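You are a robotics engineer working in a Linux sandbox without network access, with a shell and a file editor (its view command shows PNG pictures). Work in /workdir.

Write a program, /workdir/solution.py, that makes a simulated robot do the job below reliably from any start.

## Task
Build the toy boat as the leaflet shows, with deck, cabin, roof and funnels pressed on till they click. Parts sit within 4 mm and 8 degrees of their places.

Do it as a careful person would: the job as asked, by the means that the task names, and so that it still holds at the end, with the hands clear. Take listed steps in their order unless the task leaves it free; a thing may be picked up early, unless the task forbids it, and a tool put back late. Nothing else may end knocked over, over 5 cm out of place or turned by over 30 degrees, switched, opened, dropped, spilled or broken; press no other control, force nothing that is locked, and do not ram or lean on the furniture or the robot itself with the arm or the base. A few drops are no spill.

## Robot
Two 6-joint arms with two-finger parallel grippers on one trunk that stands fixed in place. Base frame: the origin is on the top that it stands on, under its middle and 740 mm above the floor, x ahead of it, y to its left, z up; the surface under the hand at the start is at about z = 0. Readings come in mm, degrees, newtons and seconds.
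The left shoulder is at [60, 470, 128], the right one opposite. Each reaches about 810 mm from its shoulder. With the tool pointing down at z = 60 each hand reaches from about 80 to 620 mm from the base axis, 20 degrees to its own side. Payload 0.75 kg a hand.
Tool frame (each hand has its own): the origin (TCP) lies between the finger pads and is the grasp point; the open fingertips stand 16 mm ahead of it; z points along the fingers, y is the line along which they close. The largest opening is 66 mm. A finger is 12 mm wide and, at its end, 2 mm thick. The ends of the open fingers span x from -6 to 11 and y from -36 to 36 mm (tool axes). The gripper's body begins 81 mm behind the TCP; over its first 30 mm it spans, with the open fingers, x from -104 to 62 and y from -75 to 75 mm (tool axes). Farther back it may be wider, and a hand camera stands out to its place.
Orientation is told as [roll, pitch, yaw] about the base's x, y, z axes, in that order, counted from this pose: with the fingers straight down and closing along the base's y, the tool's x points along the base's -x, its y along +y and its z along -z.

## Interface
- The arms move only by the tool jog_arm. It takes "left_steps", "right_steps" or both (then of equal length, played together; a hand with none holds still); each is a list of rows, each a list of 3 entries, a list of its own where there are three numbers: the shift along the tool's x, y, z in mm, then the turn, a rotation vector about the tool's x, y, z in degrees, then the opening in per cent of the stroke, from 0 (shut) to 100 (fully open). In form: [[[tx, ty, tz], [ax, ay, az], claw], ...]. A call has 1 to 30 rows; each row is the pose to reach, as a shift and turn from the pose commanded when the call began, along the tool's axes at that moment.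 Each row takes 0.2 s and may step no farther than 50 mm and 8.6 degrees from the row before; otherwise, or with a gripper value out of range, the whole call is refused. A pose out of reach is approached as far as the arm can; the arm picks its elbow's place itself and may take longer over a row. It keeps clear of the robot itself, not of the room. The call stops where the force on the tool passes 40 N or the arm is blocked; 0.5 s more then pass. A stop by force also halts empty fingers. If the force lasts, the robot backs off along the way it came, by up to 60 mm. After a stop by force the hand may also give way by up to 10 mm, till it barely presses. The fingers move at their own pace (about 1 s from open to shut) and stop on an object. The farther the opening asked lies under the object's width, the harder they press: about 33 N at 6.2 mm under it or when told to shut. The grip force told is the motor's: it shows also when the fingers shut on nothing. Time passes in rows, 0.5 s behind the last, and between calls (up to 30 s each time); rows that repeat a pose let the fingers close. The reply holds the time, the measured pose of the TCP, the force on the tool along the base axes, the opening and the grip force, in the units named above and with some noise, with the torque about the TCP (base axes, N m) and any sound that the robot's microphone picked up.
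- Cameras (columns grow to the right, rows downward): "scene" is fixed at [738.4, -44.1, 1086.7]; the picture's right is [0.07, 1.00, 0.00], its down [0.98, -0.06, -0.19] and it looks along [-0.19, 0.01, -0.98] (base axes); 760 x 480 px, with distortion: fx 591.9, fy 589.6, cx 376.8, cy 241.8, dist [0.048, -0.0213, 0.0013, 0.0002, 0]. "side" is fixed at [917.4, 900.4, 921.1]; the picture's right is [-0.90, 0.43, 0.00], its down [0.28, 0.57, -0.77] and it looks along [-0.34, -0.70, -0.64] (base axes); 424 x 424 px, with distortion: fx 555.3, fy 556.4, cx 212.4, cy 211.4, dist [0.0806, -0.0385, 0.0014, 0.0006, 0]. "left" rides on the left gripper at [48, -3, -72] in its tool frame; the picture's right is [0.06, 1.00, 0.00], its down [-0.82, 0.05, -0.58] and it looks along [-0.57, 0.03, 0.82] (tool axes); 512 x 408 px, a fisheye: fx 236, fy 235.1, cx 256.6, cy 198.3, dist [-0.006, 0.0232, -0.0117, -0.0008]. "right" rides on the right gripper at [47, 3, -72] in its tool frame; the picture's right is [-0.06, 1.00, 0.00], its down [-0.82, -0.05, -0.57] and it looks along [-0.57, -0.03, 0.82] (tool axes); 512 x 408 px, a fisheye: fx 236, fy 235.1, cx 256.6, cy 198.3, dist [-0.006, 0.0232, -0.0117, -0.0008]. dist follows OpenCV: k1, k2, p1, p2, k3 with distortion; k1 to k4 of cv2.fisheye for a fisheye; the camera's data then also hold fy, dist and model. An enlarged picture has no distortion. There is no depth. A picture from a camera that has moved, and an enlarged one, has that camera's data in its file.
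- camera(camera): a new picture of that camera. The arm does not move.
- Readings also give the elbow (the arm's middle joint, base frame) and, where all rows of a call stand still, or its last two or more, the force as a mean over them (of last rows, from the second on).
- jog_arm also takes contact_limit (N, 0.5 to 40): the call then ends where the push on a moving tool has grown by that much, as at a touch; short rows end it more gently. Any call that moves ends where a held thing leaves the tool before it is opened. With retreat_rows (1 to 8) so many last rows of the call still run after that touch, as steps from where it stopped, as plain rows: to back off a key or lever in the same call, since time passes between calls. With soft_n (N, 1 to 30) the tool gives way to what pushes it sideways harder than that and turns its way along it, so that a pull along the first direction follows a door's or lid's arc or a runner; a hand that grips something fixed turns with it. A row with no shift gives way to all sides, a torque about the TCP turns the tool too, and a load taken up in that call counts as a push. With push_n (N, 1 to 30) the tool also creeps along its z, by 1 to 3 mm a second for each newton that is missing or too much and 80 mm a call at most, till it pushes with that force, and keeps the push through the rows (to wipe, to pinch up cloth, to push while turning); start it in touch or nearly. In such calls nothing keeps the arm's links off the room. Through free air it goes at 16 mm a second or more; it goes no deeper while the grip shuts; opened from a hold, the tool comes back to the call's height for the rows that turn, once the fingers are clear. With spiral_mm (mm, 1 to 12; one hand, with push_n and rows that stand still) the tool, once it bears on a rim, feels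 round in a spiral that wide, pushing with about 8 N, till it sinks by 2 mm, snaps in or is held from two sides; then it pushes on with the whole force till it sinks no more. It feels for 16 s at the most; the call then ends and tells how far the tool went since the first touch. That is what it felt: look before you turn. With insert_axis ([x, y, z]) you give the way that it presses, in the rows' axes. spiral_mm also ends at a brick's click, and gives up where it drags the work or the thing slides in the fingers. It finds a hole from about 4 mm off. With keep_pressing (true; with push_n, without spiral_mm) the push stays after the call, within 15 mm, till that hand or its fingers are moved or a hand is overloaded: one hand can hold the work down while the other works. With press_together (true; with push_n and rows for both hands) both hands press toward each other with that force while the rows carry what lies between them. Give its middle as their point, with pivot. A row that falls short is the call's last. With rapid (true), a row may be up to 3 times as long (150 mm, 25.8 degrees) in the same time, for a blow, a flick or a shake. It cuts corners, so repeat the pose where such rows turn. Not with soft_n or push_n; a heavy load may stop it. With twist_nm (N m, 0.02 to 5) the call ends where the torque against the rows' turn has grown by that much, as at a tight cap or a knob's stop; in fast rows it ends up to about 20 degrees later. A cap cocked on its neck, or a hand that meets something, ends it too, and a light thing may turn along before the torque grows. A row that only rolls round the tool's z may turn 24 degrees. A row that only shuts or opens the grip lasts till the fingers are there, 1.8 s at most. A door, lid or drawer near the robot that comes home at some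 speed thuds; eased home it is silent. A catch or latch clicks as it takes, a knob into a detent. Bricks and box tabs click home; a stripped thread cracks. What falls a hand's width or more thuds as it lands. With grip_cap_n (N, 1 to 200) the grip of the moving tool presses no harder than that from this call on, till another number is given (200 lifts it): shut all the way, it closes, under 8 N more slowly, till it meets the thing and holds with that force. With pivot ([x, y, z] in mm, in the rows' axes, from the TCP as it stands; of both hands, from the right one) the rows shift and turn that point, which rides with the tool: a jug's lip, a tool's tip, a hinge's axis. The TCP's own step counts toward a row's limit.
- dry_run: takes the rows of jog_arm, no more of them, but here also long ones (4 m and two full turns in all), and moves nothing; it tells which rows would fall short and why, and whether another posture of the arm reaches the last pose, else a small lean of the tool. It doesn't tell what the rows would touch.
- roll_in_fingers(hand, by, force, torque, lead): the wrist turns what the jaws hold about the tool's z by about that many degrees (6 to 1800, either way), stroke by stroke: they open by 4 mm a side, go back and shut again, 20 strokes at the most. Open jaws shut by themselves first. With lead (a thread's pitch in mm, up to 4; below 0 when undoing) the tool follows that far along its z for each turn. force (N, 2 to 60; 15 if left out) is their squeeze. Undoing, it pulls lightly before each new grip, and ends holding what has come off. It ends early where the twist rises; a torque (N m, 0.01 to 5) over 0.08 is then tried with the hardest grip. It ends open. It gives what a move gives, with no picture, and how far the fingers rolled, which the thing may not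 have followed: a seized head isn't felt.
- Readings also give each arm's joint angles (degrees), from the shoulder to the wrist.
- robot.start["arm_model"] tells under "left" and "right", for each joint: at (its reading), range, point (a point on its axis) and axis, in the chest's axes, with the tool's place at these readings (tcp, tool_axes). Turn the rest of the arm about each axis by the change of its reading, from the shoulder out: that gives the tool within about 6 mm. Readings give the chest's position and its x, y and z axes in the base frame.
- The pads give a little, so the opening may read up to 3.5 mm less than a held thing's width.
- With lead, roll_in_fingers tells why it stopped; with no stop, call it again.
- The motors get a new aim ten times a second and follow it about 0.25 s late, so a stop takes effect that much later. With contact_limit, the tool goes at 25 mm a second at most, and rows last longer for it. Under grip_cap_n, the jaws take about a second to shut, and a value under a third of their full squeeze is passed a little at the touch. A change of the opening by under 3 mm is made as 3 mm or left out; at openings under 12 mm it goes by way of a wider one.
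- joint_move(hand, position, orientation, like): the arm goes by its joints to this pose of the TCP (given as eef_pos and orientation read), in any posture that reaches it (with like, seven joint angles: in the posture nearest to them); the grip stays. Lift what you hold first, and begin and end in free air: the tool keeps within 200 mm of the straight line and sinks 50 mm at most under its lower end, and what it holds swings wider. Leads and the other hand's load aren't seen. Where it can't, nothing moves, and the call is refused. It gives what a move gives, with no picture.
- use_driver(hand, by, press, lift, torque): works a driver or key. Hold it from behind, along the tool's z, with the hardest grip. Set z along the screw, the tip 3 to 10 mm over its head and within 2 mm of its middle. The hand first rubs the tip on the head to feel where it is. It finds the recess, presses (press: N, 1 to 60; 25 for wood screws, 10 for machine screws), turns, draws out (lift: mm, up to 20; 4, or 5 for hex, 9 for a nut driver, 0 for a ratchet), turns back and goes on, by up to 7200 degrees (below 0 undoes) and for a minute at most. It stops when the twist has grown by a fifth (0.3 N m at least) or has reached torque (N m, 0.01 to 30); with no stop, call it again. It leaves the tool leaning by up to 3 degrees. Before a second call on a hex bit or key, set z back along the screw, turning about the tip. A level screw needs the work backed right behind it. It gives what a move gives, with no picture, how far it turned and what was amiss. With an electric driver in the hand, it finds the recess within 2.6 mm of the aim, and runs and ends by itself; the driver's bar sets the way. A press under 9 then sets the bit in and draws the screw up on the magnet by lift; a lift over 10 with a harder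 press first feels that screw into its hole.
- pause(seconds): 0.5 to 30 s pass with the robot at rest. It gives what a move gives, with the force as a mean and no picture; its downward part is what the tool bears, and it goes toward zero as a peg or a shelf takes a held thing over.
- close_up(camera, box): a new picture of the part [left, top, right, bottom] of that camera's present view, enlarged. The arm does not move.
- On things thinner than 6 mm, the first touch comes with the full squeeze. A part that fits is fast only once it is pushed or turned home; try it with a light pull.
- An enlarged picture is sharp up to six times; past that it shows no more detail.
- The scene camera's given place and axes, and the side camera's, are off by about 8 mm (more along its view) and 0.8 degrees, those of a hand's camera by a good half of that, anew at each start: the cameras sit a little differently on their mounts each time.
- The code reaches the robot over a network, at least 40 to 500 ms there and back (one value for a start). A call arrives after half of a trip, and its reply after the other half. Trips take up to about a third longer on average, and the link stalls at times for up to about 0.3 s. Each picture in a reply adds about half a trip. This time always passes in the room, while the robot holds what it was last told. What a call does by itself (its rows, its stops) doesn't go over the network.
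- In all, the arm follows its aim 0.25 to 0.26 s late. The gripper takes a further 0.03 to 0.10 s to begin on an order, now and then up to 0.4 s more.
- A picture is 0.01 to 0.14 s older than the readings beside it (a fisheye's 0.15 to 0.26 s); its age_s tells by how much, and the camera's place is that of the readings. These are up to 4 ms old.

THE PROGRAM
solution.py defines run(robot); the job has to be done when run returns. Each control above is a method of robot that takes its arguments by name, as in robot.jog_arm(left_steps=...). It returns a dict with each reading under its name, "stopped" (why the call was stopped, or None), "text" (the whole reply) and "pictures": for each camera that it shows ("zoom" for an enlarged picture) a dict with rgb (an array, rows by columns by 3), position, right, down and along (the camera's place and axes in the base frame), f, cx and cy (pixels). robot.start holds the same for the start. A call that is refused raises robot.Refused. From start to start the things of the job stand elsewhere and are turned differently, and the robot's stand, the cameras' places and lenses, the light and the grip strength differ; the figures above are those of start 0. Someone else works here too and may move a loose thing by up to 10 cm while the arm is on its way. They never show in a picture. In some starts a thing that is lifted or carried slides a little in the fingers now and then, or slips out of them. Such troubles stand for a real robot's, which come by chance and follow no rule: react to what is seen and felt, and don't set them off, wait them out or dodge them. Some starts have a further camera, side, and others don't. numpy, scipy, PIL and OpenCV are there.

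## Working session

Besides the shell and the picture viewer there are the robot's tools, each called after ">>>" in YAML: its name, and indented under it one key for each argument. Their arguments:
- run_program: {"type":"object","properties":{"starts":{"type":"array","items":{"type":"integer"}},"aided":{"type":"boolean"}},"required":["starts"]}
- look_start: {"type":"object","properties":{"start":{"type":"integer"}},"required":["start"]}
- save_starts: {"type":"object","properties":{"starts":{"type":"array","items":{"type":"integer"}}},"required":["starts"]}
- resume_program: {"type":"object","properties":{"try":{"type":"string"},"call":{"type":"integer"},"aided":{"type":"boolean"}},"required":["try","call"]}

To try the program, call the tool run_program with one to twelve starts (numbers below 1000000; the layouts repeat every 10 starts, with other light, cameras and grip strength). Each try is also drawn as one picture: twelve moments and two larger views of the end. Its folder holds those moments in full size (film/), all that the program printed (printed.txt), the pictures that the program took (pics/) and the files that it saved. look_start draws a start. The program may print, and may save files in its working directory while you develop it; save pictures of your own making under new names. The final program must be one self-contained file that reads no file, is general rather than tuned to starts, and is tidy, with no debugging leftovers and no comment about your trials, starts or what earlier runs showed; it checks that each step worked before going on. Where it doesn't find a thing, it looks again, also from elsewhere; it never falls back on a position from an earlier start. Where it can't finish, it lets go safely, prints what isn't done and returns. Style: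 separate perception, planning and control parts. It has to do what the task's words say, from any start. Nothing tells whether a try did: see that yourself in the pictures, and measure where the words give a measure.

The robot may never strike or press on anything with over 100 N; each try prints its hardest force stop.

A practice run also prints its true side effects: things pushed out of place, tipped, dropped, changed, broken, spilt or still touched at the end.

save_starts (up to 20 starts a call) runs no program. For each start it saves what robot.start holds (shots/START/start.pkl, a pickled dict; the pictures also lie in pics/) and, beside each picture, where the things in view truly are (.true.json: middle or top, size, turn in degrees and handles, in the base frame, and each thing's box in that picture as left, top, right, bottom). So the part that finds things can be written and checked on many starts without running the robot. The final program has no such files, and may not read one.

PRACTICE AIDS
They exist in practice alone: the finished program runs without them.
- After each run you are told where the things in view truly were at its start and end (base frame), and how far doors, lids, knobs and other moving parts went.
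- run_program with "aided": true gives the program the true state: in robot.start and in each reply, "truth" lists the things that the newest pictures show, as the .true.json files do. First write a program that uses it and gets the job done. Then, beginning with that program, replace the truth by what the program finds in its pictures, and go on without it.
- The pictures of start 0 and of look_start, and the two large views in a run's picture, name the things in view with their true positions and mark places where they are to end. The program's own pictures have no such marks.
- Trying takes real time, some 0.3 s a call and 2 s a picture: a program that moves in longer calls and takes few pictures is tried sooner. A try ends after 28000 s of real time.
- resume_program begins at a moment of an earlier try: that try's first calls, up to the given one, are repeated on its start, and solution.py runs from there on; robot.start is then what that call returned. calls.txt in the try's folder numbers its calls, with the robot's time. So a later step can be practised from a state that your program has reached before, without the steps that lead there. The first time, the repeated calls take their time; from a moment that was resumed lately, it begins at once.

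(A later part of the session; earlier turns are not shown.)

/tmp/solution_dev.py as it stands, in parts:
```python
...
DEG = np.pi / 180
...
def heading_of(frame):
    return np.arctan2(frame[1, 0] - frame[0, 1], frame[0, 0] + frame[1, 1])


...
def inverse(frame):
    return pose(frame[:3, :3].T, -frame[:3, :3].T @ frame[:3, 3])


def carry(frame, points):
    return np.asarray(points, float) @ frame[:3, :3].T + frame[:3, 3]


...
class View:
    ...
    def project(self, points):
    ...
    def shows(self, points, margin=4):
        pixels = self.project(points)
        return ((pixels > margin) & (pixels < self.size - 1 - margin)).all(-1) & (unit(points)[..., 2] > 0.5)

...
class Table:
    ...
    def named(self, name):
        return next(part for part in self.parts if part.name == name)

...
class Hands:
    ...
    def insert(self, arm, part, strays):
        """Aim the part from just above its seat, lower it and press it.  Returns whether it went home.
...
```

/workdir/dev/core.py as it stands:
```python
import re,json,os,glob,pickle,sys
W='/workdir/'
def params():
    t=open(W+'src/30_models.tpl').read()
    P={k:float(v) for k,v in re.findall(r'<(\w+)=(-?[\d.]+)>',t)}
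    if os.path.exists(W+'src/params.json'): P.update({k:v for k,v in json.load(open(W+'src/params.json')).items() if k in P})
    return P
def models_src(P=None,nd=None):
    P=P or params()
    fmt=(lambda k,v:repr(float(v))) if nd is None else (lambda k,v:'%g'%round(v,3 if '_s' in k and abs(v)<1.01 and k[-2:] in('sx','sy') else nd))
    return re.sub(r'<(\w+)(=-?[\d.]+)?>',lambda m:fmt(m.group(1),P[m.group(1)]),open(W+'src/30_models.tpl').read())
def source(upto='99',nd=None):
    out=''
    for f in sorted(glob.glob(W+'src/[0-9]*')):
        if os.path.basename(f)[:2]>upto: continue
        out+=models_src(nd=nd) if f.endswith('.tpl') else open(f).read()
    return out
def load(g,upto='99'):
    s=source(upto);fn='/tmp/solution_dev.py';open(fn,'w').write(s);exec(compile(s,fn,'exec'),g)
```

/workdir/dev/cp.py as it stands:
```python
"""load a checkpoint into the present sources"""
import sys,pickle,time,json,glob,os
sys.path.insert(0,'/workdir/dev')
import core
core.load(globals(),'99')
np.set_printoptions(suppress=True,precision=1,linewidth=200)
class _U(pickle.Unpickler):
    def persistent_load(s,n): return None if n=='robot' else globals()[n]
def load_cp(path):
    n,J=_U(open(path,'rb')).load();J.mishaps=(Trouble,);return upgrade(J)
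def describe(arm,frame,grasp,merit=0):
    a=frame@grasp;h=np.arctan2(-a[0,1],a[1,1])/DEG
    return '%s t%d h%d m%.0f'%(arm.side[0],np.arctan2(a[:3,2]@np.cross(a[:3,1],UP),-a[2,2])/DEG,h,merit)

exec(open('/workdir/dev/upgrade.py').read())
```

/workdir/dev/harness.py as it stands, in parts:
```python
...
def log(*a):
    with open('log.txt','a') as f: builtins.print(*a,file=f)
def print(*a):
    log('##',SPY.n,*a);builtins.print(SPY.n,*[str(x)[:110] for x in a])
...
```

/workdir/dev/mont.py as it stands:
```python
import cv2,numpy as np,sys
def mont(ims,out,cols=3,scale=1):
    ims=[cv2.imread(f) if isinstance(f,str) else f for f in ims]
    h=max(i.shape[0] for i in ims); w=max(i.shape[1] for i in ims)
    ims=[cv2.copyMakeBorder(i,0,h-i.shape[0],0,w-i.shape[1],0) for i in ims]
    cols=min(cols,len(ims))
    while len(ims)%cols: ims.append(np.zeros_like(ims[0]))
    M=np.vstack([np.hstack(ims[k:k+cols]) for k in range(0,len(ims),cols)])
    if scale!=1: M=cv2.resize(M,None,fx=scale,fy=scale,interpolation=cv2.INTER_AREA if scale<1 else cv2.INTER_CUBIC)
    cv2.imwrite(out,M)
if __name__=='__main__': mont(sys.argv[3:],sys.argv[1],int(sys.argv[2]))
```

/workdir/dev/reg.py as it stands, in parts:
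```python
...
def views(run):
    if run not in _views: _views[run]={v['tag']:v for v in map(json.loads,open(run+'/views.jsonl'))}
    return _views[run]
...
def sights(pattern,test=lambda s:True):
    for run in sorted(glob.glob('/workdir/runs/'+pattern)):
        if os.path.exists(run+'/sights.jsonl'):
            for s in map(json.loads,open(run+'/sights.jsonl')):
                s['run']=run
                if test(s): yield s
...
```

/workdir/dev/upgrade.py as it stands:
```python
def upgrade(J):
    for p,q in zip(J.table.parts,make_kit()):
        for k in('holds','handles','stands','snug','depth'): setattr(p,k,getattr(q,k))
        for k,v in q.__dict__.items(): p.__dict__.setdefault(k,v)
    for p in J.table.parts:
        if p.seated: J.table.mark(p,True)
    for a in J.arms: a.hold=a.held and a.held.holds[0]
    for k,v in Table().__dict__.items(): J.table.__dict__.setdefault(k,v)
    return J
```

View /tmp/m.png

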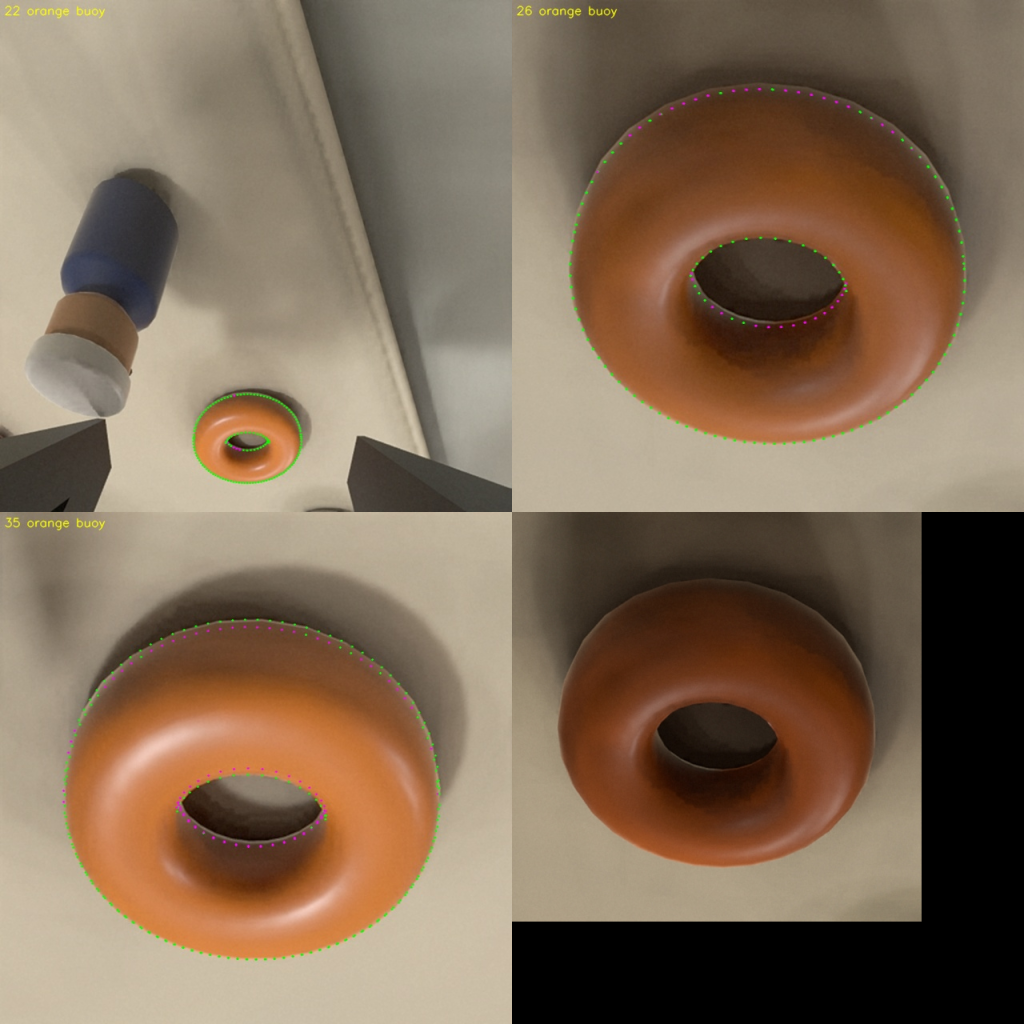

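```bash
cd /workdir && cat > /tmp/t5.py <<'EOF'
import json,glob,cv2,numpy as np,sys
np.set_printoptions(suppress=True,precision=2,linewidth=200)
for run in sorted(glob.glob('runs/03*')+glob.glob('runs/026*')):
    V={v['tag']:v for v in map(json.loads,open(run+'/views.jsonl'))};out=[]
    for cam in('left','right'):
        S=[s for s in map(json.loads,open(run+'/sights.jsonl')) if s['cam']==cam and s['body']=='orange buoy' and not s['held'] and s['share']>.9][:3]
        if not S: continue
        s=S[-1];v=V[s['view']];im=cv2.imread(run+'/'+s['view']+'.jpg')[...,::-1].astype(float);L=np.log(cv2.GaussianBlur(im,(0,0),2)+4)
        r,b=L[...,0]-L[...,1]-v['cast'][0],L[...,2]-L[...,1]-v['cast'][1];m=r>0.35
        out.append('%s cast %s r %.2f b %.2f b/r %s c%.2f m%.2f'%(cam[0],np.array(v['cast']),np.median(r[m]),np.median(b[m]),np.percentile(b[m]/r[m],[10,50,90]),s['colour'],s['match']))
    print(run[9:],' | '.join(out))
EOF
python /tmp/t5.py
```

```text
start23 l cast [-0.01 -0.07] r 0.59 b -0.57 b/r [-1.2  -0.96 -0.69] c0.62 m0.69 | r cast [ 0.02 -0.09] r 0.64 b -0.60 b/r [-1.21 -0.94 -0.7 ] c0.52 m0.74
start27 l cast [-0.01 -0.06] r 0.60 b -0.56 b/r [-1.18 -0.94 -0.66] c0.62 m0.75 | r cast [-0.01 -0.06] r 0.63 b -0.60 b/r [-1.17 -0.94 -0.73] c0.55 m0.74
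start33 l cast [ 0.03 -0.1 ] r 0.61 b -0.62 b/r [-1.25 -1.01 -0.71] c0.66 m0.74 | r cast [ 0.06 -0.14] r 0.64 b -0.61 b/r [-1.25 -0.97 -0.71] c0.47 m0.75
start34 l cast [ 0.04 -0.1 ] r 0.59 b -0.52 b/r [-1.21 -0.89 -0.54] c0.58 m0.68 | r cast [ 0.01 -0.1 ] r 0.64 b -0.63 b/r [-1.23 -0.99 -0.77] c0.57 m0.78
start35 l cast [ 0.03 -0.14] r 0.58 b -0.54 b/r [-1.23 -0.93 -0.63] c0.64 m0.83 | r cast [ 0.06 -0.16] r 0.67 b -0.73 b/r [-1.34 -1.08 -0.68] c0.48 m0.68
start36 l cast [ 0.1  -0.11] r 0.60 b -0.68 b/r [-1.47 -1.13 -0.71] c0.56 m0.65 | r cast [ 0.04 -0.14] r 0.64 b -0.64 b/r [-1.2  -1.   -0.75] c0.55 m0.74
start37 l cast [-0.02 -0.08] r 0.58 b -0.55 b/r [-1.22 -0.96 -0.67] c0.55 m0.69 | r cast [ 0.04 -0.09] r 0.65 b -0.62 b/r [-1.18 -0.96 -0.73] c0.58 m0.76
start38 l cast [-0.01 -0.11] r 0.60 b -0.56 b/r [-1.29 -0.94 -0.57] c0.63 m0.69 | r cast [-0.01 -0.12] r 0.64 b -0.64 b/r [-1.25 -1.01 -0.74] c0.54 m0.73
start39 l cast [ 0.01 -0.13] r 0.58 b -0.52 b/r [-1.22 -0.9  -0.56] c0.55 m0.68 | r cast [ 0.04 -0.13] r 0.64 b -0.64 b/r [-1.21 -1.   -0.74] c0.62 m0.80
start40 l cast [-0.03 -0.09] r 0.58 b -0.51 b/r [-1.19 -0.89 -0.52] c0.56 m0.70 | r cast [ 0.02 -0.1 ] r 0.66 b -0.70 b/r [-1.27 -1.07 -0.76] c0.62 m0.82
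start41 l cast [-0.01 -0.06] r 0.61 b -0.61 b/r [-1.24 -1.   -0.66] c0.69 m0.67 | r cast [-0.06 -0.04] r 0.65 b -0.68 b/r [-1.23 -1.04 -0.71] c0.65 m0.78
start42 l cast [ 0.16 -0.28] r 0.45 b -0.48 b/r [-1.35 -1.06 -0.72] c0.36 m0.60 | r cast [-0.01 -0.11] r 0.65 b -0.68 b/r [-1.26 -1.05 -0.73] c0.63 m0.82
start43 l cast [ 0.13 -0.16] r 0.60 b -0.61 b/r [-1.28 -1.   -0.7 ] c0.63 m0.70 | r cast [ 0.   -0.12] r 0.64 b -0.72 b/r [-1.46 -1.12 -0.78] c0.69 m0.80
start44 l cast [-0.   -0.07] r 0.59 b -0.50 b/r [-1.18 -0.86 -0.54] c0.53 m0.67 | r cast [-0.03 -0.05] r 0.63 b -0.59 b/r [-1.16 -0.94 -0.73] c0.57 m0.77
start45 l cast [ 0.01 -0.04] r 0.60 b -0.62 b/r [-1.37 -1.05 -0.77] c0.58 m0.74 | r cast [-0.03 -0.09] r 0.64 b -0.65 b/r [-1.23 -1.02 -0.75] c0.59 m0.79
start46 l cast [ 0.13 -0.18] r 0.55 b -0.58 b/r [-1.45 -1.07 -0.72] c0.45 m0.65 | r cast [ 0.08 -0.16] r 0.64 b -0.67 b/r [-1.24 -1.04 -0.73] c0.59 m0.78
start47 l cast [ 0.04 -0.12] r 0.58 b -0.60 b/r [-1.3  -1.03 -0.72] c0.61 m0.67 | r cast [ 0.05 -0.14] r 0.64 b -0.62 b/r [-1.19 -0.97 -0.75] c0.57 m0.78
start48 l cast [ 0.   -0.07] r 0.59 b -0.53 b/r [-1.22 -0.9  -0.55] c0.59 m0.69 | r cast [ 0.04 -0.1 ] r 0.63 b -0.62 b/r [-1.25 -0.98 -0.71] c0.52 m0.72
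start49 l cast [ 0.02 -0.08] r 0.58 b -0.48 b/r [-1.16 -0.85 -0.52] c0.55 m0.68 | r cast [-0.01 -0.08] r 0.64 b -0.62 b/r [-1.18 -0.98 -0.72] c0.59 m0.79
start50 l cast [ 0.   -0.11] r 0.59 b -0.53 b/r [-1.25 -0.91 -0.51] c0.57 m0.69 | r cast [ 0.07 -0.13] r 0.66 b -0.70 b/r [-1.3  -1.07 -0.77] c0.63 m0.81
start51 l cast [ 0.08 -0.12] r 0.59 b -0.52 b/r [-1.25 -0.89 -0.53] c0.58 m0.65 | r cast [ 0.06 -0.12] r 0.66 b -0.72 b/r [-1.34 -1.09 -0.75] c0.62 m0.80
start52 l cast [ 0.28 -0.31] r 0.39 b -0.48 b/r [-1.61 -1.2  -0.95] c0.14 m0.57
start53 l cast [ 0.06 -0.14] r 0.61 b -0.51 b/r [-1.24 -0.89 -0.26] c0.62 m0.69 | r cast [ 0.03 -0.13] r 0.64 b -0.63 b/r [-1.2  -1.   -0.74] c0.58 m0.75
start54 l cast [ 0.03 -0.16] r 0.61 b -0.58 b/r [-1.3  -0.96 -0.56] c0.62 m0.65 | r cast [ 0.01 -0.12] r 0.65 b -0.67 b/r [-1.26 -1.03 -0.78] c0.58 m0.80
```

```bash
cd /workdir && cat > /tmp/t6.py <<'EOF'
exec(open('/workdir/dev/cp.py').read())
from mont import mont
ims=[]
for run in('031_start52','030_start42','031_start46','031_start53'):
    f=sorted(glob.glob('runs/%s/cp_*'%run),key=lambda f:int(f.split('_')[-1][:-4]))[0];J=load_cp(f);c=J.arms[1].camera;v=c.whole
    im=v.rgb[...,::-1].astype(np.uint8).copy()
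    spots=carry(inverse(v.told),np.mgrid[340:690:6,-190:60:6,0:1].reshape(3,-1).T);px=v.project(spots[v.shows(spots)]);print(run,len(px),v.cast)
    for p in px[::3]: cv2.circle(im,tuple(int(q) for q in p),0,(0,255,0))
    ims.append(im)
mont(ims,'/tmp/m.png',2)
EOF
python /tmp/t6.py
```

```text
031_start52 130 (np.float32(0.28182864), np.float32(-0.3075527))
030_start42 112 (np.float32(0.15997851), np.float32(-0.2813685))
031_start46 127 (np.float32(0.12793565), np.float32(-0.17568374))
031_start53 2474 (np.float32(0.06448698), np.float32(-0.13669348))
```

View /tmp/m.png

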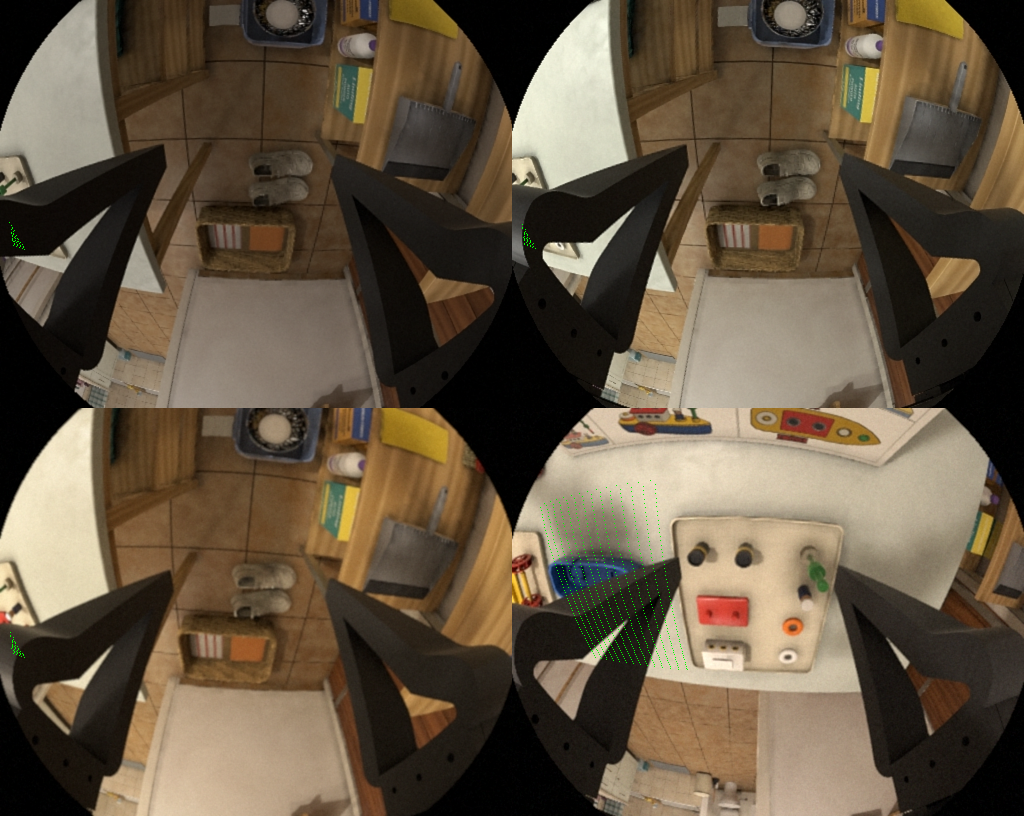

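```bash
cd /workdir && python - <<'EOF'
import json
for run in('031_start46','031_start50'):
    last=None
    for l in open('/workdir/runs/%s/truth.jsonl'%run):
        n,t,c,T=json.loads(l)
        for q in T:
            if 'captain' in q['name'] and (q['centre'],q['yaw'])!=last: last=(q['centre'],q['yaw']);print(run,n,c,last,q['tilt'])
EOF
grep -n "take.*captain" -A22 runs/031_start50/log.txt | grep -v "see .* \(hull\|deck\)" | cut -c1-170; sed -n '/## 198/,/## 213/p' runs/031_start54/log.txt | cut -c1-170; grep -h "left the tool" -B16 runs/031_start43/log.txt | grep "take\|held" | cut -c1-150
```

```text
031_start46 5 right ([478.0, 272.0, 25.0], 94.0) 0
031_start46 545 left ([372.0, 5.0, 98.0], 109.0) 1
031_start46 547 left ([371.0, 7.0, 78.0], 109.0) 2
031_start46 552 left ([372.0, 8.0, 66.0], 108.0) 2
031_start46 556 left ([372.0, 9.0, 66.0], 108.0) 0
031_start46 585 left ([371.0, 10.0, 66.0], 109.0) 0
031_start50 5 right ([467.0, 268.0, 25.0], 97.0) 0
031_start50 487 left ([368.0, 2.0, 99.0], 151.0) 2
031_start50 489 left ([367.0, 2.0, 78.0], 150.0) 1
031_start50 498 left ([368.0, 1.0, 66.0], 150.0) 1
031_start50 502 left ([367.0, 1.0, 66.0], 151.0) 0
031_start50 527 left ([367.0, 2.0, 66.0], 151.0) 0
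344:-- take 473 captain [473.4 269.4   3.9] left t24 h-113 cost0 open31
345-     see 476 left captain m0.78 c0.42 s0.90 [-0.1  0.6  0.6] [ 0.2  0.7 -0. ]
346-     see 478 left captain m0.76 c0.39 s0.90 [-0.1  0.  -0.1] [0.1 0.2 0. ]
347-     see 480 left captain m0.65 c0.27 s0.87 [ 0.4 -0.2 -0.3] [-0.  -0.3 -0. ]
348-     see 480 left captain wide m0.65 c0.27 s0.87 [ 0.4 -0.2 -0.3] [-0.  -0.3 -0. ]
349-     trim True 0 calls 0s [-0.   0.1 -1.3] -> [-0.   0.1 -1.3] [-0.   0.1  0.3] sag [0.0, -1.31, -0.5, 0.09, 0.1, 0.02]
350-   held 16.5
351-     see 487 left captain m0.80 c0.19 s0.75 [-0.   0.3 -1. ] [0.5 0.3 0. ]
354-     see 489 left captain m0.68 c0.19 s0.76 [ 0.3 -0.4  0.6] [ 0.   0.1 -0. ]
357-     trim False 5 calls 19s [-1.9 -0.5 -0.5] -> [-1.2 -0.5  0.5] [-0.   0.3 -0.2] sag [0.0, -1.46, -0.31, 0.17, 0.01, -0.01]
358-   494 hover captain [ 0.7  0.5 12. ] [0.  0.2 0.2] F [ 0.2  0.4 -0.8] w 16.2
359-   495 dip captain [0.6 0.9 5.9] [ 0.1 -0.2  0.2] F [ 1.6 -1.1  1.9] w 16.2
360-   496 down captain [0.8 0.1 0.1] [ 0.  -0.2 -0.2] F [ 1.7 -1.1  7.7] w 16.2
361-   497 down captain [0.4 0.1 0.2] [ 0.1 -0.   0.2] F [ 3.3 -5.1  4.4] w 16.2
362-     see 498 left captain m0.66 c0.15 s0.63 [-0.5  0.5 -0.2] [ 0.4  0.1 -0. ]
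363-     see 498 left captain wide m0.67 c0.15 s0.63 [-0.7  0.6 -0.3] [ 0.4  0.2 -0. ]
366-   498 seen captain [-0.5  0.6 -0. ] [0.7 0.2 0.1] F [ 3.3 -5.1  4.4] w 16.2
## 198 Trouble: the right arm was stopped in row 6 (right hand): the held thing left the tool
     see 203 scene white buoy m0.67 c0.21 s1.00 [ 0.5 -2.3 -1. ] [ 0.3 -0.7  0.2]
     see 204 scene white buoy m0.70 c0.17 s1.00 [ 2.1 -1.   0.1] [ 1.8 -1.1  0.2]
   found 207 scene fore weight m0.74 c0.15 [ 459.4 -106.8    5.2] h36 lean1
== checkpoint call 207 t 356.4 real 521 cpu 70
## 207 Trouble: no arm can take the fore weight to the boat where it stands
     see 209 scene white buoy m0.68 c0.24 s1.00 [ 0.5 -2.1 -1. ] [ 0.3 -0.8  0.2]
     see 210 scene white buoy m0.72 c0.16 s1.00 [ 2.5 -0.9  1.3] [ 0.9 -1.1  0.2]
== checkpoint call 210 t 356.4 real 527 cpu 73
     see 212 scene white buoy m0.69 c0.25 s1.00 [ 0.9 -2.  -0.9] [ 0.3 -1.1  0.2]
     see 213 scene white buoy m0.70 c0.17 s1.00 [ 2. -1. -0.] [ 2.1 -1.2  0.2]
== checkpoint call 213 t 356.4 real 555 cpu 88
## 213 Trouble: no arm can take the fore weight to the boat where it stands
   ! 293 jog_arm stopped in row 6 (right hand): the held thing left the tool; the commanded pose is now the measured one {}
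## 293 Trouble: the right arm was stopped in row 6 (right hand): the held thing left the tool
```

```bash
cd /workdir && cat src/30_models.tpl; python - <<'EOF'
import sys;sys.path.insert(0,'/workdir/dev')
import core
s=core.models_src(nd=1)
print(s[s.index('def ballast_shape'):s.index('def axle_shape')]); print(s[s.index('def funnel_shape'):s.index('def tray_shape')])
EOF
```

```text
# ======================================================================================
# Perception: the parts of the kit and the fingers
# ======================================================================================

BLUE, YELLOW, RED, ORANGE, GREEN, BLACK, WHITE, GREY, NAVY, PLAIN = range(10)
NEUTRAL = (BLACK, WHITE, GREY, NAVY)


def boat_ring(half, z):
    half = np.array(half, float)
    ring = np.vstack([half * (1, -1), half[::-1]])
    return np.c_[ring, np.full(len(ring), z)]


def hull_shape():
    outer = [(-105, <h_y0=17.5>), (<h_x1=-97>, <h_y1=30>), (<h_x2=-80>, <h_y2=35>), (<h_x3=25>, <h_y2>), (<h_x4=55>, <h_y4=31>), (<h_x5=80>, <h_y5=21>), (<h_x6=97>, <h_y6=9.5>), (105, <h_y7=2>)]
    inner = [(<i_x0=-101>, <i_y0=16>), (<i_x1=-94>, <i_y1=26.5>), (<i_x2=-79.5>, <i_y2=31>), (<i_x3=25>, <i_y2>), (<i_x4=54>, <i_y4=27>), (<i_x5=78>, <i_y5=17.5>), (<i_x6=94>, <i_y6=6.5>), (<i_x7=99>, <i_y7=1>)]
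    keel = np.array(outer) * (<k_sx=0.95>, <k_sy=0.82>)
    floor = np.array(inner) * (<f_sx=0.95>, <f_sy=0.78>)
    shape = Shape(1.5).loft([boat_ring(keel, 0), boat_ring(outer, <k_z=14>), boat_ring(outer, 40), boat_ring(inner, 40),
                             boat_ring(inner, <k_z>), boat_ring(floor, FLOOR_Z)], BLUE, levels=(0, 1, 2, 3))
    shape.drop(lambda p: (np.abs(p[:, 0] - NOTCH_X) < 4.5) & (p[:, 2] > 30))
    for side in (1, -1):
        for way in (1, -1):
            x = NOTCH_X + way * <n_w=4>
            shape.line((x, side * <i_y2>, 40), (x, side * <h_y2>, 40), UP, -way * EX, BLUE)
            for y, out in ((<i_y2>, -side), (<h_y2>, side)):
                shape.line((x, side * y, <n_z=26>), (x, side * y, 40), out * EY, -way * EX, BLUE)
    for middle in POCKETS_X:
        for way in (1, -1):
            near, far, arm = (middle + way * d for d in (<b_in=15.7>, <b_out=18.2>, <b_arm=9>))
            for y0, y1, x0 in ((-<b_yo=11.2>, <b_yo>, near), (<b_yi=8.7>, <b_yo>, arm), (-<b_yo>, -<b_yi>, arm)):
                shape.block((min(x0, far), y0, FLOOR_Z), (max(x0, far), y1, <b_z=10>), 0, BLUE, foot=False)
    return shape


def deck_shape():
    edge = [(-<d_l=105>, <d_y0=17.5>), (<d_x1=-97>, <d_y1=30>), (<d_x2=-80>, <d_y2=35>), (<d_x3=25>, <d_y2>), (<d_x4=55>, <d_y4=31>), (<d_x5=80>, <d_y5=21>), (<d_x6=97>, <d_y6=9.5>), (<d_l>, <d_y7=2>)]
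    top = np.array(edge) * (<d_sx=0.993>, <d_sy=0.98>)
    shape = Shape(1.5).loft([boat_ring(edge, <d_z0=4>), boat_ring(edge, <d_z1=7>), boat_ring(top, DECK_TOP)], YELLOW)
    shape.cover([boat_ring(np.array(edge) * (0.9, 0.8), z) for z in (0, <d_z0>)], YELLOW)
    shape.curves[:, 15] = 0
    shape.step = 1.0
    shape.block((CABIN_X - <d_bx=28>, -<d_by=15>, DECK_TOP), (CABIN_X + <d_bx>, <d_by>, <d_bz=20>), <d_br=1>, YELLOW, foot=False)
    shape.lathe([(<p_r=4.7>, DECK_TOP, None), (<p_r>, <p_z=32>, 0), (<p_r2=3.5>, <p_top=35>, 0)], YELLOW, (POST_X, 0))
    shape.lathe([(<c_ro=12.2>, DECK_TOP, None), (<c_ro>, <c_z=16>, 0.4), (<c_ri=9.8>, <c_z>, 0.4), (<c_ri>, DECK_TOP, None)],
                YELLOW, (CUP_X, 0))
    shape.lathe([(<s_ro=7>, DECK_TOP, None), (<s_ro>, <s_z=24>, 0.4), (<s_ri=4.5>, <s_z>, 0.4), (<s_ri>, DECK_TOP, None)],
                YELLOW, (SOCKET_X, 0))
    return shape


def axle_shape():
    half = Shape().lathe([(<a_r=6>, 0, None), (<a_r>, <a_l=28>, 0.5), (<a_rod=3.3>, <a_l>, None), (<a_rod>, <w_0=38>, 0)], YELLOW)
    for low, high in ((<w_0>, <w_1=40>), (<w_2=51.5>, <w_3=53.5>)):
        half.lathe([(<w_ri=19.5>, low + 0.3, None), (<w_ri>, low, 0), (<w_ro=26>, low, 0), (<w_ro>, high, 0), (<w_ri>, high, 0),
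                    (<w_ri>, high - 0.3, None)], RED, sides=16)
    half.lathe([(22, <w_1>, None), (22, <w_2>, None)], RED)
    return Shape().add(half, pose(turn(EY * np.pi / 2))).add(half, pose(turn(-EY * np.pi / 2)))


def ballast_shape():
    """Its glossy sides mirror what is round it, so only the top counts as grey."""
    shape = Shape().block((-<g_x=15>, -<g_y=8>, 0), (<g_x>, <g_y>, 21), <g_r=0.8>, PLAIN, crease=0.5)
    shape.drop(lambda p: p[:, 2] > 19.9)
    return shape.block((-<g_tx=14.8>, -<g_ty=7.8>, <g_z0=20.4>), (<g_tx>, <g_ty>, <g_z=22>), 0.7, GREY, crease=0)


def cabin_shape():
    shape = Shape().block((-<e_x=33>, -<e_y=20>, 0), (<e_x>, <e_y>, CABIN_TOP), <e_r=2.5>, WHITE, crease=0.3)
    shape.block((-<r_x=17>, -<r_y=10>, CABIN_TOP), (<r_x>, <r_y>, <r_z=39>), <r_r=1>, WHITE, foot=False)
    porthole = Shape().lathe([(<o_r=5.3>, 0, None), (<o_r>, <o_h=0.5>, 0), (<o_ri=3.8>, <o_h>, 0), (<o_ri>, 0.1, None)], PLAIN, sides=6)
    for side in (1, -1):
        for x in (-<o_x=20>, 0, <o_x>):
            shape.add(porthole, pose(turn(-side * EX * np.pi / 2), (x, side * <e_y>, <o_z=20>)))
    return shape


def roof_shape():
    shape = Shape().block((-<t_x=38>, -<t_y=25>, 0), (<t_x>, <t_y>, ROOF_TOP), <t_r=2.5>, RED, crease=0.2)
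    for x in (-PEG_X, PEG_X):
        shape.lathe([(<q_r=4.7>, ROOF_TOP, None), (<q_r>, <q_z=19>, 0), (<q_r2=3.5>, <q_top=22>, 0)], RED, (x, 0))
    return shape


def funnel_shape():
    return Shape().lathe([(<u_r=10.2>, 0, 0.5), (<u_r>, <u_b0=20>, 0), (<u_r>, <u_b1=26.5>, 0), (<u_r>, <u_top=36>, 0.8),
                          (<u_ri=7.7>, <u_top>, 0.4), (<u_ri>, 30, None)], [PLAIN, YELLOW, BLACK, BLACK, BLACK, BLACK])


def buoy_shape(paint):
    return Shape().lathe([(<l_ri=6>, 5, None), (<l_ri>, 0, <l_fi=4.5>), (<l_ro=16>, 0, <l_fo=4.8>), (<l_ro>, <l_z=10>, <l_fo>), (<l_ri>, <l_z>, <l_fi>),
                          (<l_ri>, 5, None)], paint, capped=False)


def captain_shape():
    shape = Shape().lathe([(<m_r=9>, 0, 1), (<m_r>, <m_z=20>, 0), (<m_rs=6>, <m_zs=24.5>, 0)], [PLAIN, NAVY, NAVY])
    shape.add(Shape().lathe([(<m_r>, <m_z> - 0.5, 0), (<m_r> - 0.1, <m_z>, None)], NAVY, crease=0))
    shape.lathe([(<m_rh=7.4>, <m_zh=24>, <m_fh=4.5>), (<m_rh>, <m_zc=36.3>, None)], PLAIN)
    return shape.lathe([(<m_rc=8.3>, <m_zc>, 0.6), (<m_rc>, <m_top=41>, 0.6)], WHITE)


def mast_shape():
    shape = Shape().lathe([(<s_r=3.9>, 0, <s_f=1>), (<s_r>, <s_z0=48>, None)], GREEN)
    shape.lathe([(<s_rc=9.5>, <s_z0>, <s_fc=2>), (<s_rc>, <s_z1=63>, <s_fc>), (<s_r2=4>, <s_z1>, None), (<s_r2>, <s_z2=82>, 0)], GREEN)
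    return shape.lathe([(<s_rk=6>, <s_z2>, <s_fk=2>), (<s_rk>, <s_top=93>, <s_fk>)], GREEN)


def tray_shape():
    def ring(inset, z):
        x, y, cut = 110 - inset, 135 - inset, 6
        corner = np.array([(x, y - cut), (x - cut, y)])
        return np.c_[np.vstack([corner, corner[::-1] * (-1, 1), -corner, corner[::-1] * (1, -1)]), np.full(8, z)]

    return Shape(3.0).loft([ring(<y_0=3>, 0), ring(0, TRAY_RIM), ring(<y_2=3>, TRAY_RIM), ring(<y_3=5>, TRAY_FLOOR)], PLAIN,
                           levels=(1, 2, 3), uprights=False)


def finger_shape(opening, margin=0.0):
    """Both fingers in the tool's frame; with a margin, as a screen that hides a little more."""
    sections = ((<F_n2=17.1>, <F_f2=-21.6>, <F_i2=5.3>, <F_o2=16>, -40), (<F_n=4.85>, <F_f=-4.85>, <F_i=0.3>, <F_o=1.8>, 16 + margin))
    if margin:
        sections = ((24, -30, 6, 32, -70), (23, -25, 5, 30, -48)) + sections
    shape = Shape()
    for side in (1, -1):
        rings = [[(x, side * (opening / 2 + y), z) for x, y in ((far - margin, inner - margin / 3), (near + margin, inner - margin / 3),
                                                                (near + margin, outer + margin), (far - margin, outer + margin))][::side]
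                 for near, far, inner, outer, z in sections]
        shape.loft(rings, BLACK, levels=(len(sections) - 1,))
    shape.curves[:, 15] = 0
    return shape


TRAY_FLOOR, TRAY_RIM = 4.0, 13.0
FLOOR_Z, NOTCH_X, POCKETS_X = <FLOOR=4>, <NOTCH=-35>, (<POCK0=-68>, <POCK1=30>)
DECK_TOP, POST_X, CABIN_X, CUP_X, SOCKET_X = <DTOP=8>, <POST=-80>, <CABX=-20>, <CUP=42>, <SOCK=76>
CABIN_TOP, ROOF_TOP, PEG_X = <CTOP=34>, <RTOP=10>, <PEG=18.5>


def funnel_shape():
    return Shape().lathe([(10.4, 0, 0.5), (10.4, 20.3, 0), (10.4, 27, 0), (10.4, 36, 0.8),
                          (7.8, 36, 0.4), (7.8, 30, None)], [PLAIN, YELLOW, BLACK, BLACK, BLACK, BLACK])


def buoy_shape(paint):
    return Shape().lathe([(6.6, 5, None), (6.6, 0, 4.2), (16.3, 0, 4.1), (16.3, 10, 4.1), (6.6, 10, 4.2),
                          (6.6, 5, None)], paint, capped=False)


def captain_shape():
    shape = Shape().lathe([(8.8, 0, 1), (8.8, 20, 0), (7.2, 27, 0)], [PLAIN, NAVY, NAVY])
    shape.add(Shape().lathe([(8.8, 20 - 0.5, 0), (8.8 - 0.1, 20, None)], NAVY, crease=0))
    shape.lathe([(7.7, 23, 6.6), (7.7, 36.2, None)], PLAIN)
    return shape.lathe([(8.3, 36.2, 0.6), (8.3, 41, 0.6)], WHITE)


def mast_shape():
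    shape = Shape().lathe([(3.8, 0, 1), (3.8, 48.8, None)], GREEN)
    shape.lathe([(9.3, 48.8, 1.7), (9.3, 63, 1.7), (4, 63, None), (4, 85.2, 0)], GREEN)
    return shape.lathe([(5.8, 85.2, 0.2), (5.8, 93, 0.2)], GREEN)
```

```bash
cd /workdir && cat > /tmp/t7.py <<'EOF'
exec(open('/workdir/dev/cp.py').read())
for run in('031_start46','031_start50'):
    fs=sorted(glob.glob('runs/%s/cp_*'%run),key=lambda f:int(f.split('_')[-1][:-4]))
    print(run,[(f.split('_')[-1][:-4],round(heading_of(load_cp(f).table.named('captain').pose)/DEG)) for f in fs])
    os.system("grep 'captain' runs/%s/log.txt | grep 'found\|scene\|side' | head -20 | cut -c1-150"%run)
EOF
python /tmp/t7.py; cat src/20_shape.py
```

```text
   found 20 scene captain m0.90 c0.76 [481.5 257.7   4. ] h94 lean0
     see 605 scene captain m0.21 c0.02 s0.78 [ 1.7 -1.1  0.5] [-2.9 -0.6  0. ]
     see 606 side captain m0.87 c0.19 s0.73 [ 1.4 -0.1 -0.3] [-0.8 -2.6 -0. ]
   found 20 scene captain m0.89 c0.69 [457.9 279.2   4. ] h96 lean0
     see 548 side captain m0.87 c0.29 s0.23 [1.2 0.5 1.2] [ 1.  -1.4 -0. ]
031_start46 [('20', 94), ('43', 94), ('66', 94), ('90', 94), ('127', 94), ('152', 94), ('218', 94), ('253', 94), ('284', 94), ('318', 94), ('351', 94), ('386', 94), ('419', 94), ('460', 94), ('496', 94), ('529', 94), ('561', 124), ('594', 125)]
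031_start50 [('20', 96), ('44', 96), ('68', 96), ('92', 96), ('114', 96), ('137', 96), ('176', 96), ('215', 96), ('245', 96), ('277', 96), ('309', 96), ('340', 96), ('371', 96), ('404', 96), ('438', 96), ('473', 96), ('507', 126), ('536', 126)]

# ======================================================================================
# Perception: shapes and their outlines
# ======================================================================================

class Shape:
    """A rigid thing: sampled curves that may show as edges, and a skin that hides things.

    A curve sample is a ball of some radius on a core line, with the normals of the two faces
    that meet there.  That covers sharp edges, rounded edges, cylinders and cones alike.
    """

    def __init__(self, step=1.0):
        self.step = step
        self.curves = np.zeros((0, 18))
        self.skin = np.zeros((0, 3, 3))
        self.skin_paint = np.zeros(0, int)
        self.points = None

    def add(self, other, frame=np.eye(4)):
        curves = other.curves.copy()
        curves[:, :3] = carry(frame, curves[:, :3])
        for k in (3, 6, 9):
            curves[:, k:k + 3] = curves[:, k:k + 3] @ frame[:3, :3].T
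        self.curves = np.vstack([self.curves, curves])
        self.skin = np.concatenate([self.skin, carry(frame, other.skin)])
        self.skin_paint = np.r_[self.skin_paint, other.skin_paint]
        return self

    def curve(self, core, along, first, second, step, paint, radius=0.0, slope=0.0, kind="ridge",
              crease=1.0):
        """kind: a "ridge" can be a silhouette, a "seam" never is, a "tube" always is."""
        rows = np.zeros((len(core), 18))
        rows[:, :3], rows[:, 3:6], rows[:, 6:9], rows[:, 9:12] = core, along, first, second
        cosine = (rows[:, 6:9] * rows[:, 9:12]).sum(1)
        width = {"ridge": np.sqrt(np.clip((1 + cosine) / 2, 0, 1)), "seam": 2, "tube": -2}[kind]
        for k, value in enumerate((radius, slope, width, crease * (kind != "tube"), step, paint)):
            rows[:, 12 + k] = value
        self.curves = np.vstack([self.curves, rows])

    def fractions(self, length, least=1):
        count = max(least, int(length / self.step + 0.37))
        return (np.arange(count)[:, None] + 0.5) / count, length / count

    def line(self, start, end, first, second, paint, **style):
        start, end = np.asarray(start, float), np.asarray(end, float)
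        share, step = self.fractions(np.linalg.norm(end - start))
        self.curve(start + share * (end - start), unit(end - start), first, second, step, paint, **style)

    def cover(self, rings, paint, capped=True):
        """Skin between rings that run anticlockwise and rise on the outside."""
        rings = np.asarray(rings, float)
        if capped:
            rings = np.concatenate([np.broadcast_to(rings[0].mean(0), rings[:1].shape), rings,
                                    np.broadcast_to(rings[-1].mean(0), rings[:1].shape)])
        following = np.roll(rings, -1, axis=1)
        skin = np.concatenate([np.stack([rings[:-1], following[:-1], following[1:]], 2),
                               np.stack([rings[:-1], following[1:], rings[1:]], 2)]).reshape(-1, 3, 3)
        skin = skin[np.linalg.norm(np.cross(skin[:, 1] - skin[:, 0], skin[:, 2] - skin[:, 0]), axis=1) > 1e-3]
        self.skin = np.concatenate([self.skin, skin])
        self.skin_paint = np.r_[self.skin_paint, np.full(len(skin), paint)]

    def loft(self, rings, paint, levels=None, uprights=True):
        """A flat-faced body through polygons; `levels` names those whose edges are drawn."""
        rings = np.asarray(rings, float)
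        following = np.roll(rings, -1, axis=1)
        sides = unit(np.cross(following[:-1] - rings[1:], following[1:] - rings[:-1]))
        lids = np.broadcast_to(UP, rings[:1].shape)
        faces = np.concatenate([-lids, sides, lids])

        def edge(start, end, first, second):
            bend = np.cross(first, second) @ unit(end - start)
            if abs(bend) > 0.05:
                self.line(start, end, first, second, paint, kind="ridge" if bend > 0 else "seam",
                          crease=float(first @ second < 0.75))

        for level in range(len(rings)):
            for k in range(rings.shape[1]):
                if levels is None or level in levels:
                    edge(rings[level, k], following[level, k], faces[level + 1, k], faces[level, k])
                if uprights and level + 1 < len(rings) and rings[level + 1, k, 2] > rings[level, k, 2]:
                    edge(rings[level, k], rings[level + 1, k], sides[level, k - 1], sides[level, k])
        self.cover(rings, paint)
        return self

    def block(self, low, high, radius, paint, foot=True, crease=0.5):
        """A box with rounded edges; without `foot` it grows out of a face under it."""
        low, high = np.array(low, float) + radius, np.array(high, float) - radius
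        if not foot:
            low[2] -= radius
        for axis in range(3):
            others = [(axis + 1) % 3, (axis + 2) % 3]
            for signs in ((1, 1), (1, -1), (-1, 1), (-1, -1)):
                start, normals = low.copy(), np.eye(3)[others] * np.array(signs)[:, None]
                start[others] = np.where(np.array(signs) > 0, high[others], low[others])
                end = start.copy()
                end[axis] = high[axis]
                if foot or normals[:, 2].min() >= 0:
                    self.line(start, end, *normals, paint, radius=radius, crease=crease)
        corners = np.array([[high[0], low[1]], high[:2], [low[0], high[1]], low[:2]]).repeat(2, axis=0)
        outward = np.array([[0, -1], [1, 0], [1, 0], [0, 1], [0, 1], [-1, 0], [-1, 0], [0, -1]])
        self.cover([np.c_[corners + outward * grow, np.full(8, z)] for grow, z in
                    ((0, low[2] - radius * foot), (radius, low[2]), (radius, high[2]), (0, high[2] + radius))], paint)
        return self

    def lathe(self, profile, paint, centre=(0, 0), crease=1.0, sides=12, capped=True):
        """A turned body from (radius, height, rounding) points, rising on the outside.

        A rounding of None draws no edge at that point.  `paint` may be a list, one entry a point.
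        """
        points = np.array([p[:2] for p in profile], float)
        paints = np.broadcast_to(paint, len(points))
        ways = np.vstack([[1, 0], unit(np.diff(points, axis=0)), [-1, 0]])
        normals = np.c_[ways[:, 1], -ways[:, 0]]
        middle = np.r_[centre, 0.0]
        rims = []
        for k, (point, rounding) in enumerate(zip(points, (p[2] for p in profile))):
            first, second = normals[k], normals[k + 1]
            convex = first[0] * second[1] - first[1] * second[0] > 1e-6
            radius = (rounding or 0) * convex
            core = point - radius * (first + second) / max(1 + first @ second, 1e-6)
            rims.append([core + radius * n for n in (first, unit(first + second), second)][:3 if radius else 1])
            if rounding is None:
                continue
            share, step = self.fractions(2 * np.pi * point[0], 12)
            out = np.c_[np.cos(2 * np.pi * share), np.sin(2 * np.pi * share), 0 * share]
            self.curve(middle + out * core[0] + UP * core[1], np.cross(UP, out), out * first[0] + UP * first[1],
                       out * second[0] + UP * second[1], step, paints[k], radius=radius,
                       kind="ridge" if convex else "seam",
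                       crease=crease * (radius < 1.6) * (1.0 if first @ second < 0.9 or not convex else 0.0))
        for k in range(len(points) - 1):
            start, end, normal = rims[k][-1], rims[k + 1][0], normals[k + 1]
            if normal[0] > 0.7 and end[1] - start[1] > 0.5 and (profile[k][2], profile[k + 1][2]) != (None, None):
                share, step = self.fractions(end[1] - start[1])
                wall = start + share * (end - start)
                radius = wall[:, 0] / normal[0]
                self.curve(middle + UP * (wall[:, 1] - radius * normal[1])[:, None], UP, EX, EX, step, paints[k],
                           radius=radius, slope=normal[1], kind="tube")
        angles = np.arange(sides) * 2 * np.pi / sides
        count = len(self.skin)
        self.cover([middle + np.c_[r * np.cos(angles), r * np.sin(angles), np.full(sides, z)]
                    for rim in rims for r, z in rim], paints[0], capped)
        nearest = np.searchsorted(np.maximum.accumulate(points[:, 1]), self.skin[count:, :, 2].mean(1), "right") - 1
        self.skin_paint[count:] = paints[np.clip(nearest, 0, len(points) - 1)]
        return self

    def drop(self, where):
        """Leave out the curve samples whose core points `where` picks."""
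        self.curves = self.curves[~where(self.curves[:, :3])]
        return self

    def cloud(self):
        """Points every few mm along the skin's edges."""
        if self.points is None:
            first, second = self.skin.reshape(-1, 3), np.roll(self.skin, 1, axis=1).reshape(-1, 3)
            counts = (np.linalg.norm(second - first, axis=1) / 2.5).astype(int) + 1
            points = np.vstack([np.linspace(a, b, n, endpoint=False) for a, b, n in zip(first, second, counts)])
            self.points = points[np.unique(np.round(points / 3), axis=0, return_index=True)[1]]
        return self.points


def first_hits(rays, skin):
    """For rays from the origin: the multiple of each at which it meets the skin, and the face."""
    normals = np.cross(skin[:, 1] - skin[:, 0], skin[:, 2] - skin[:, 0])
    offsets = (normals * skin[:, 0]).sum(1)
    facing = np.flatnonzero(offsets < 0)
    reach, face = np.full(len(rays), np.inf), np.zeros(len(rays), int)
    rays32 = rays.astype(np.float32)
    inside = np.ones((len(rays), len(facing)), bool)
    for k in range(3):
        inside &= rays32 @ np.cross(skin[facing, k], skin[facing, k - 1]).astype(np.float32).T >= 0
    ray, hit = np.nonzero(inside)
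    hit = facing[hit]
    multiple = offsets[hit] / np.minimum((rays[ray] * normals[hit]).sum(1), -1e-9)
    order = np.argsort(-multiple)
    reach[ray[order]], face[ray[order]] = multiple[order], hit[order]
    return reach, face


class Outline:
    """The edges of a shape that a view shows, with the shape at a pose in the camera's frame."""

    def __init__(self, view, shape, frame, screens=None, gap=3.0, clipped=True):
        curves, eye = shape.curves, inverse(frame)[:3, 3]
        sight = curves[:, :3] - eye
        size = curves[:, 16] * view.focal[0] / np.linalg.norm(sight, axis=1)
        kept = np.flatnonzero(np.diff(np.floor(np.r_[0, np.cumsum(size / gap)])) > 0)
        curves, sight, size = curves[kept], sight[kept], np.maximum(size[kept], gap)
        core, along, first, second = (curves[:, k:k + 3] for k in (0, 3, 6, 9))
        radius, slope, width, crease = curves[:, 12:16].T
        ahead = (sight * along).sum(1)
        square = sight - along * ahead[:, None]
        towards, middle = unit(square), unit(first + second)
        across = np.cross(along, towards)
        tip = (-radius - slope * ahead) / np.maximum(np.linalg.norm(square, axis=1), 1e-9)
        side = np.sqrt(np.clip(1 - slope ** 2 - tip ** 2, 0, 1))
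        normal = [slope[:, None] * along + tip[:, None] * towards + sign * side[:, None] * across for sign in (1, -1)]
        valid = [(side > 0.05) & ((n * middle).sum(1) >= width) for n in normal]
        points = [core + radius[:, None] * n for n in normal + [middle]]
        facing = np.maximum((unit(sight) * first).sum(1), (unit(sight) * second).sum(1))
        valid.append((crease > 0) & (facing < -0.08))
        valid, count = np.concatenate(valid), len(curves)
        source = np.tile(np.arange(count), 3)[valid]
        self.source = kept[source]
        self.points, self.normals = np.vstack(points)[valid], np.vstack(normal + [across])[valid]
        self.along, self.paint = along[source], curves[source, 17].astype(int)
        self.rim = (np.arange(3 * count) < 2 * count)[valid]
        seen_length = np.linalg.norm(np.cross(unit(sight), along), axis=1)[source]
        self.weight = seen_length * size[source] / gap * np.where(self.rim, 1, crease[source])
        self.blur = np.where(self.rim, 0, 0.4 * radius[source])
        self.whole = self.weight.sum()
        self.keep((view.shows(carry(frame, self.points)) | (not clipped)) & (seen_length > 0.2))
        skin, paints = carry(frame, shape.skin), shape.skin_paint
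        if screens is not None:
            skin, paints = np.concatenate([skin, screens.skin]), np.r_[paints, screens.skin_paint]
        rays = carry(frame, self.points + 0.3 * self.normals * self.rim[:, None])
        self.keep((1 - first_hits(rays, skin)[0]) * np.linalg.norm(rays, axis=1) < 1.0)
        reach, face = first_hits(carry(frame, self.points + 1.5 * self.normals), skin)
        self.border = self.rim & (np.isinf(reach) | (paints[face] != self.paint))

    def keep(self, chosen):
        for name in ("source", "points", "normals", "along", "paint", "rim", "weight", "blur"):
            setattr(self, name, getattr(self, name)[chosen])

    def in_picture(self, view, frame):
        """Pixels, unit normals and tangents in the picture, and pixels a mm across the edge."""
        pixels, moved, ahead = (view.project(carry(frame, self.points + 0.1 * d))
                                for d in (0, self.normals, self.along))
        tangent = unit(ahead - pixels)
        normal = tangent[:, ::-1] * (1, -1)
        scale = 10 * ((moved - pixels) * normal).sum(1)
        return pixels, normal * np.sign(scale)[:, None], tangent, np.abs(scale)
/tmp/t7.py:5: SyntaxWarning: invalid escape sequence '\|'
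  os.system("grep 'captain' runs/%s/log.txt | grep 'found\|scene\|side' | head -20 | cut -c1-150"%run)
```

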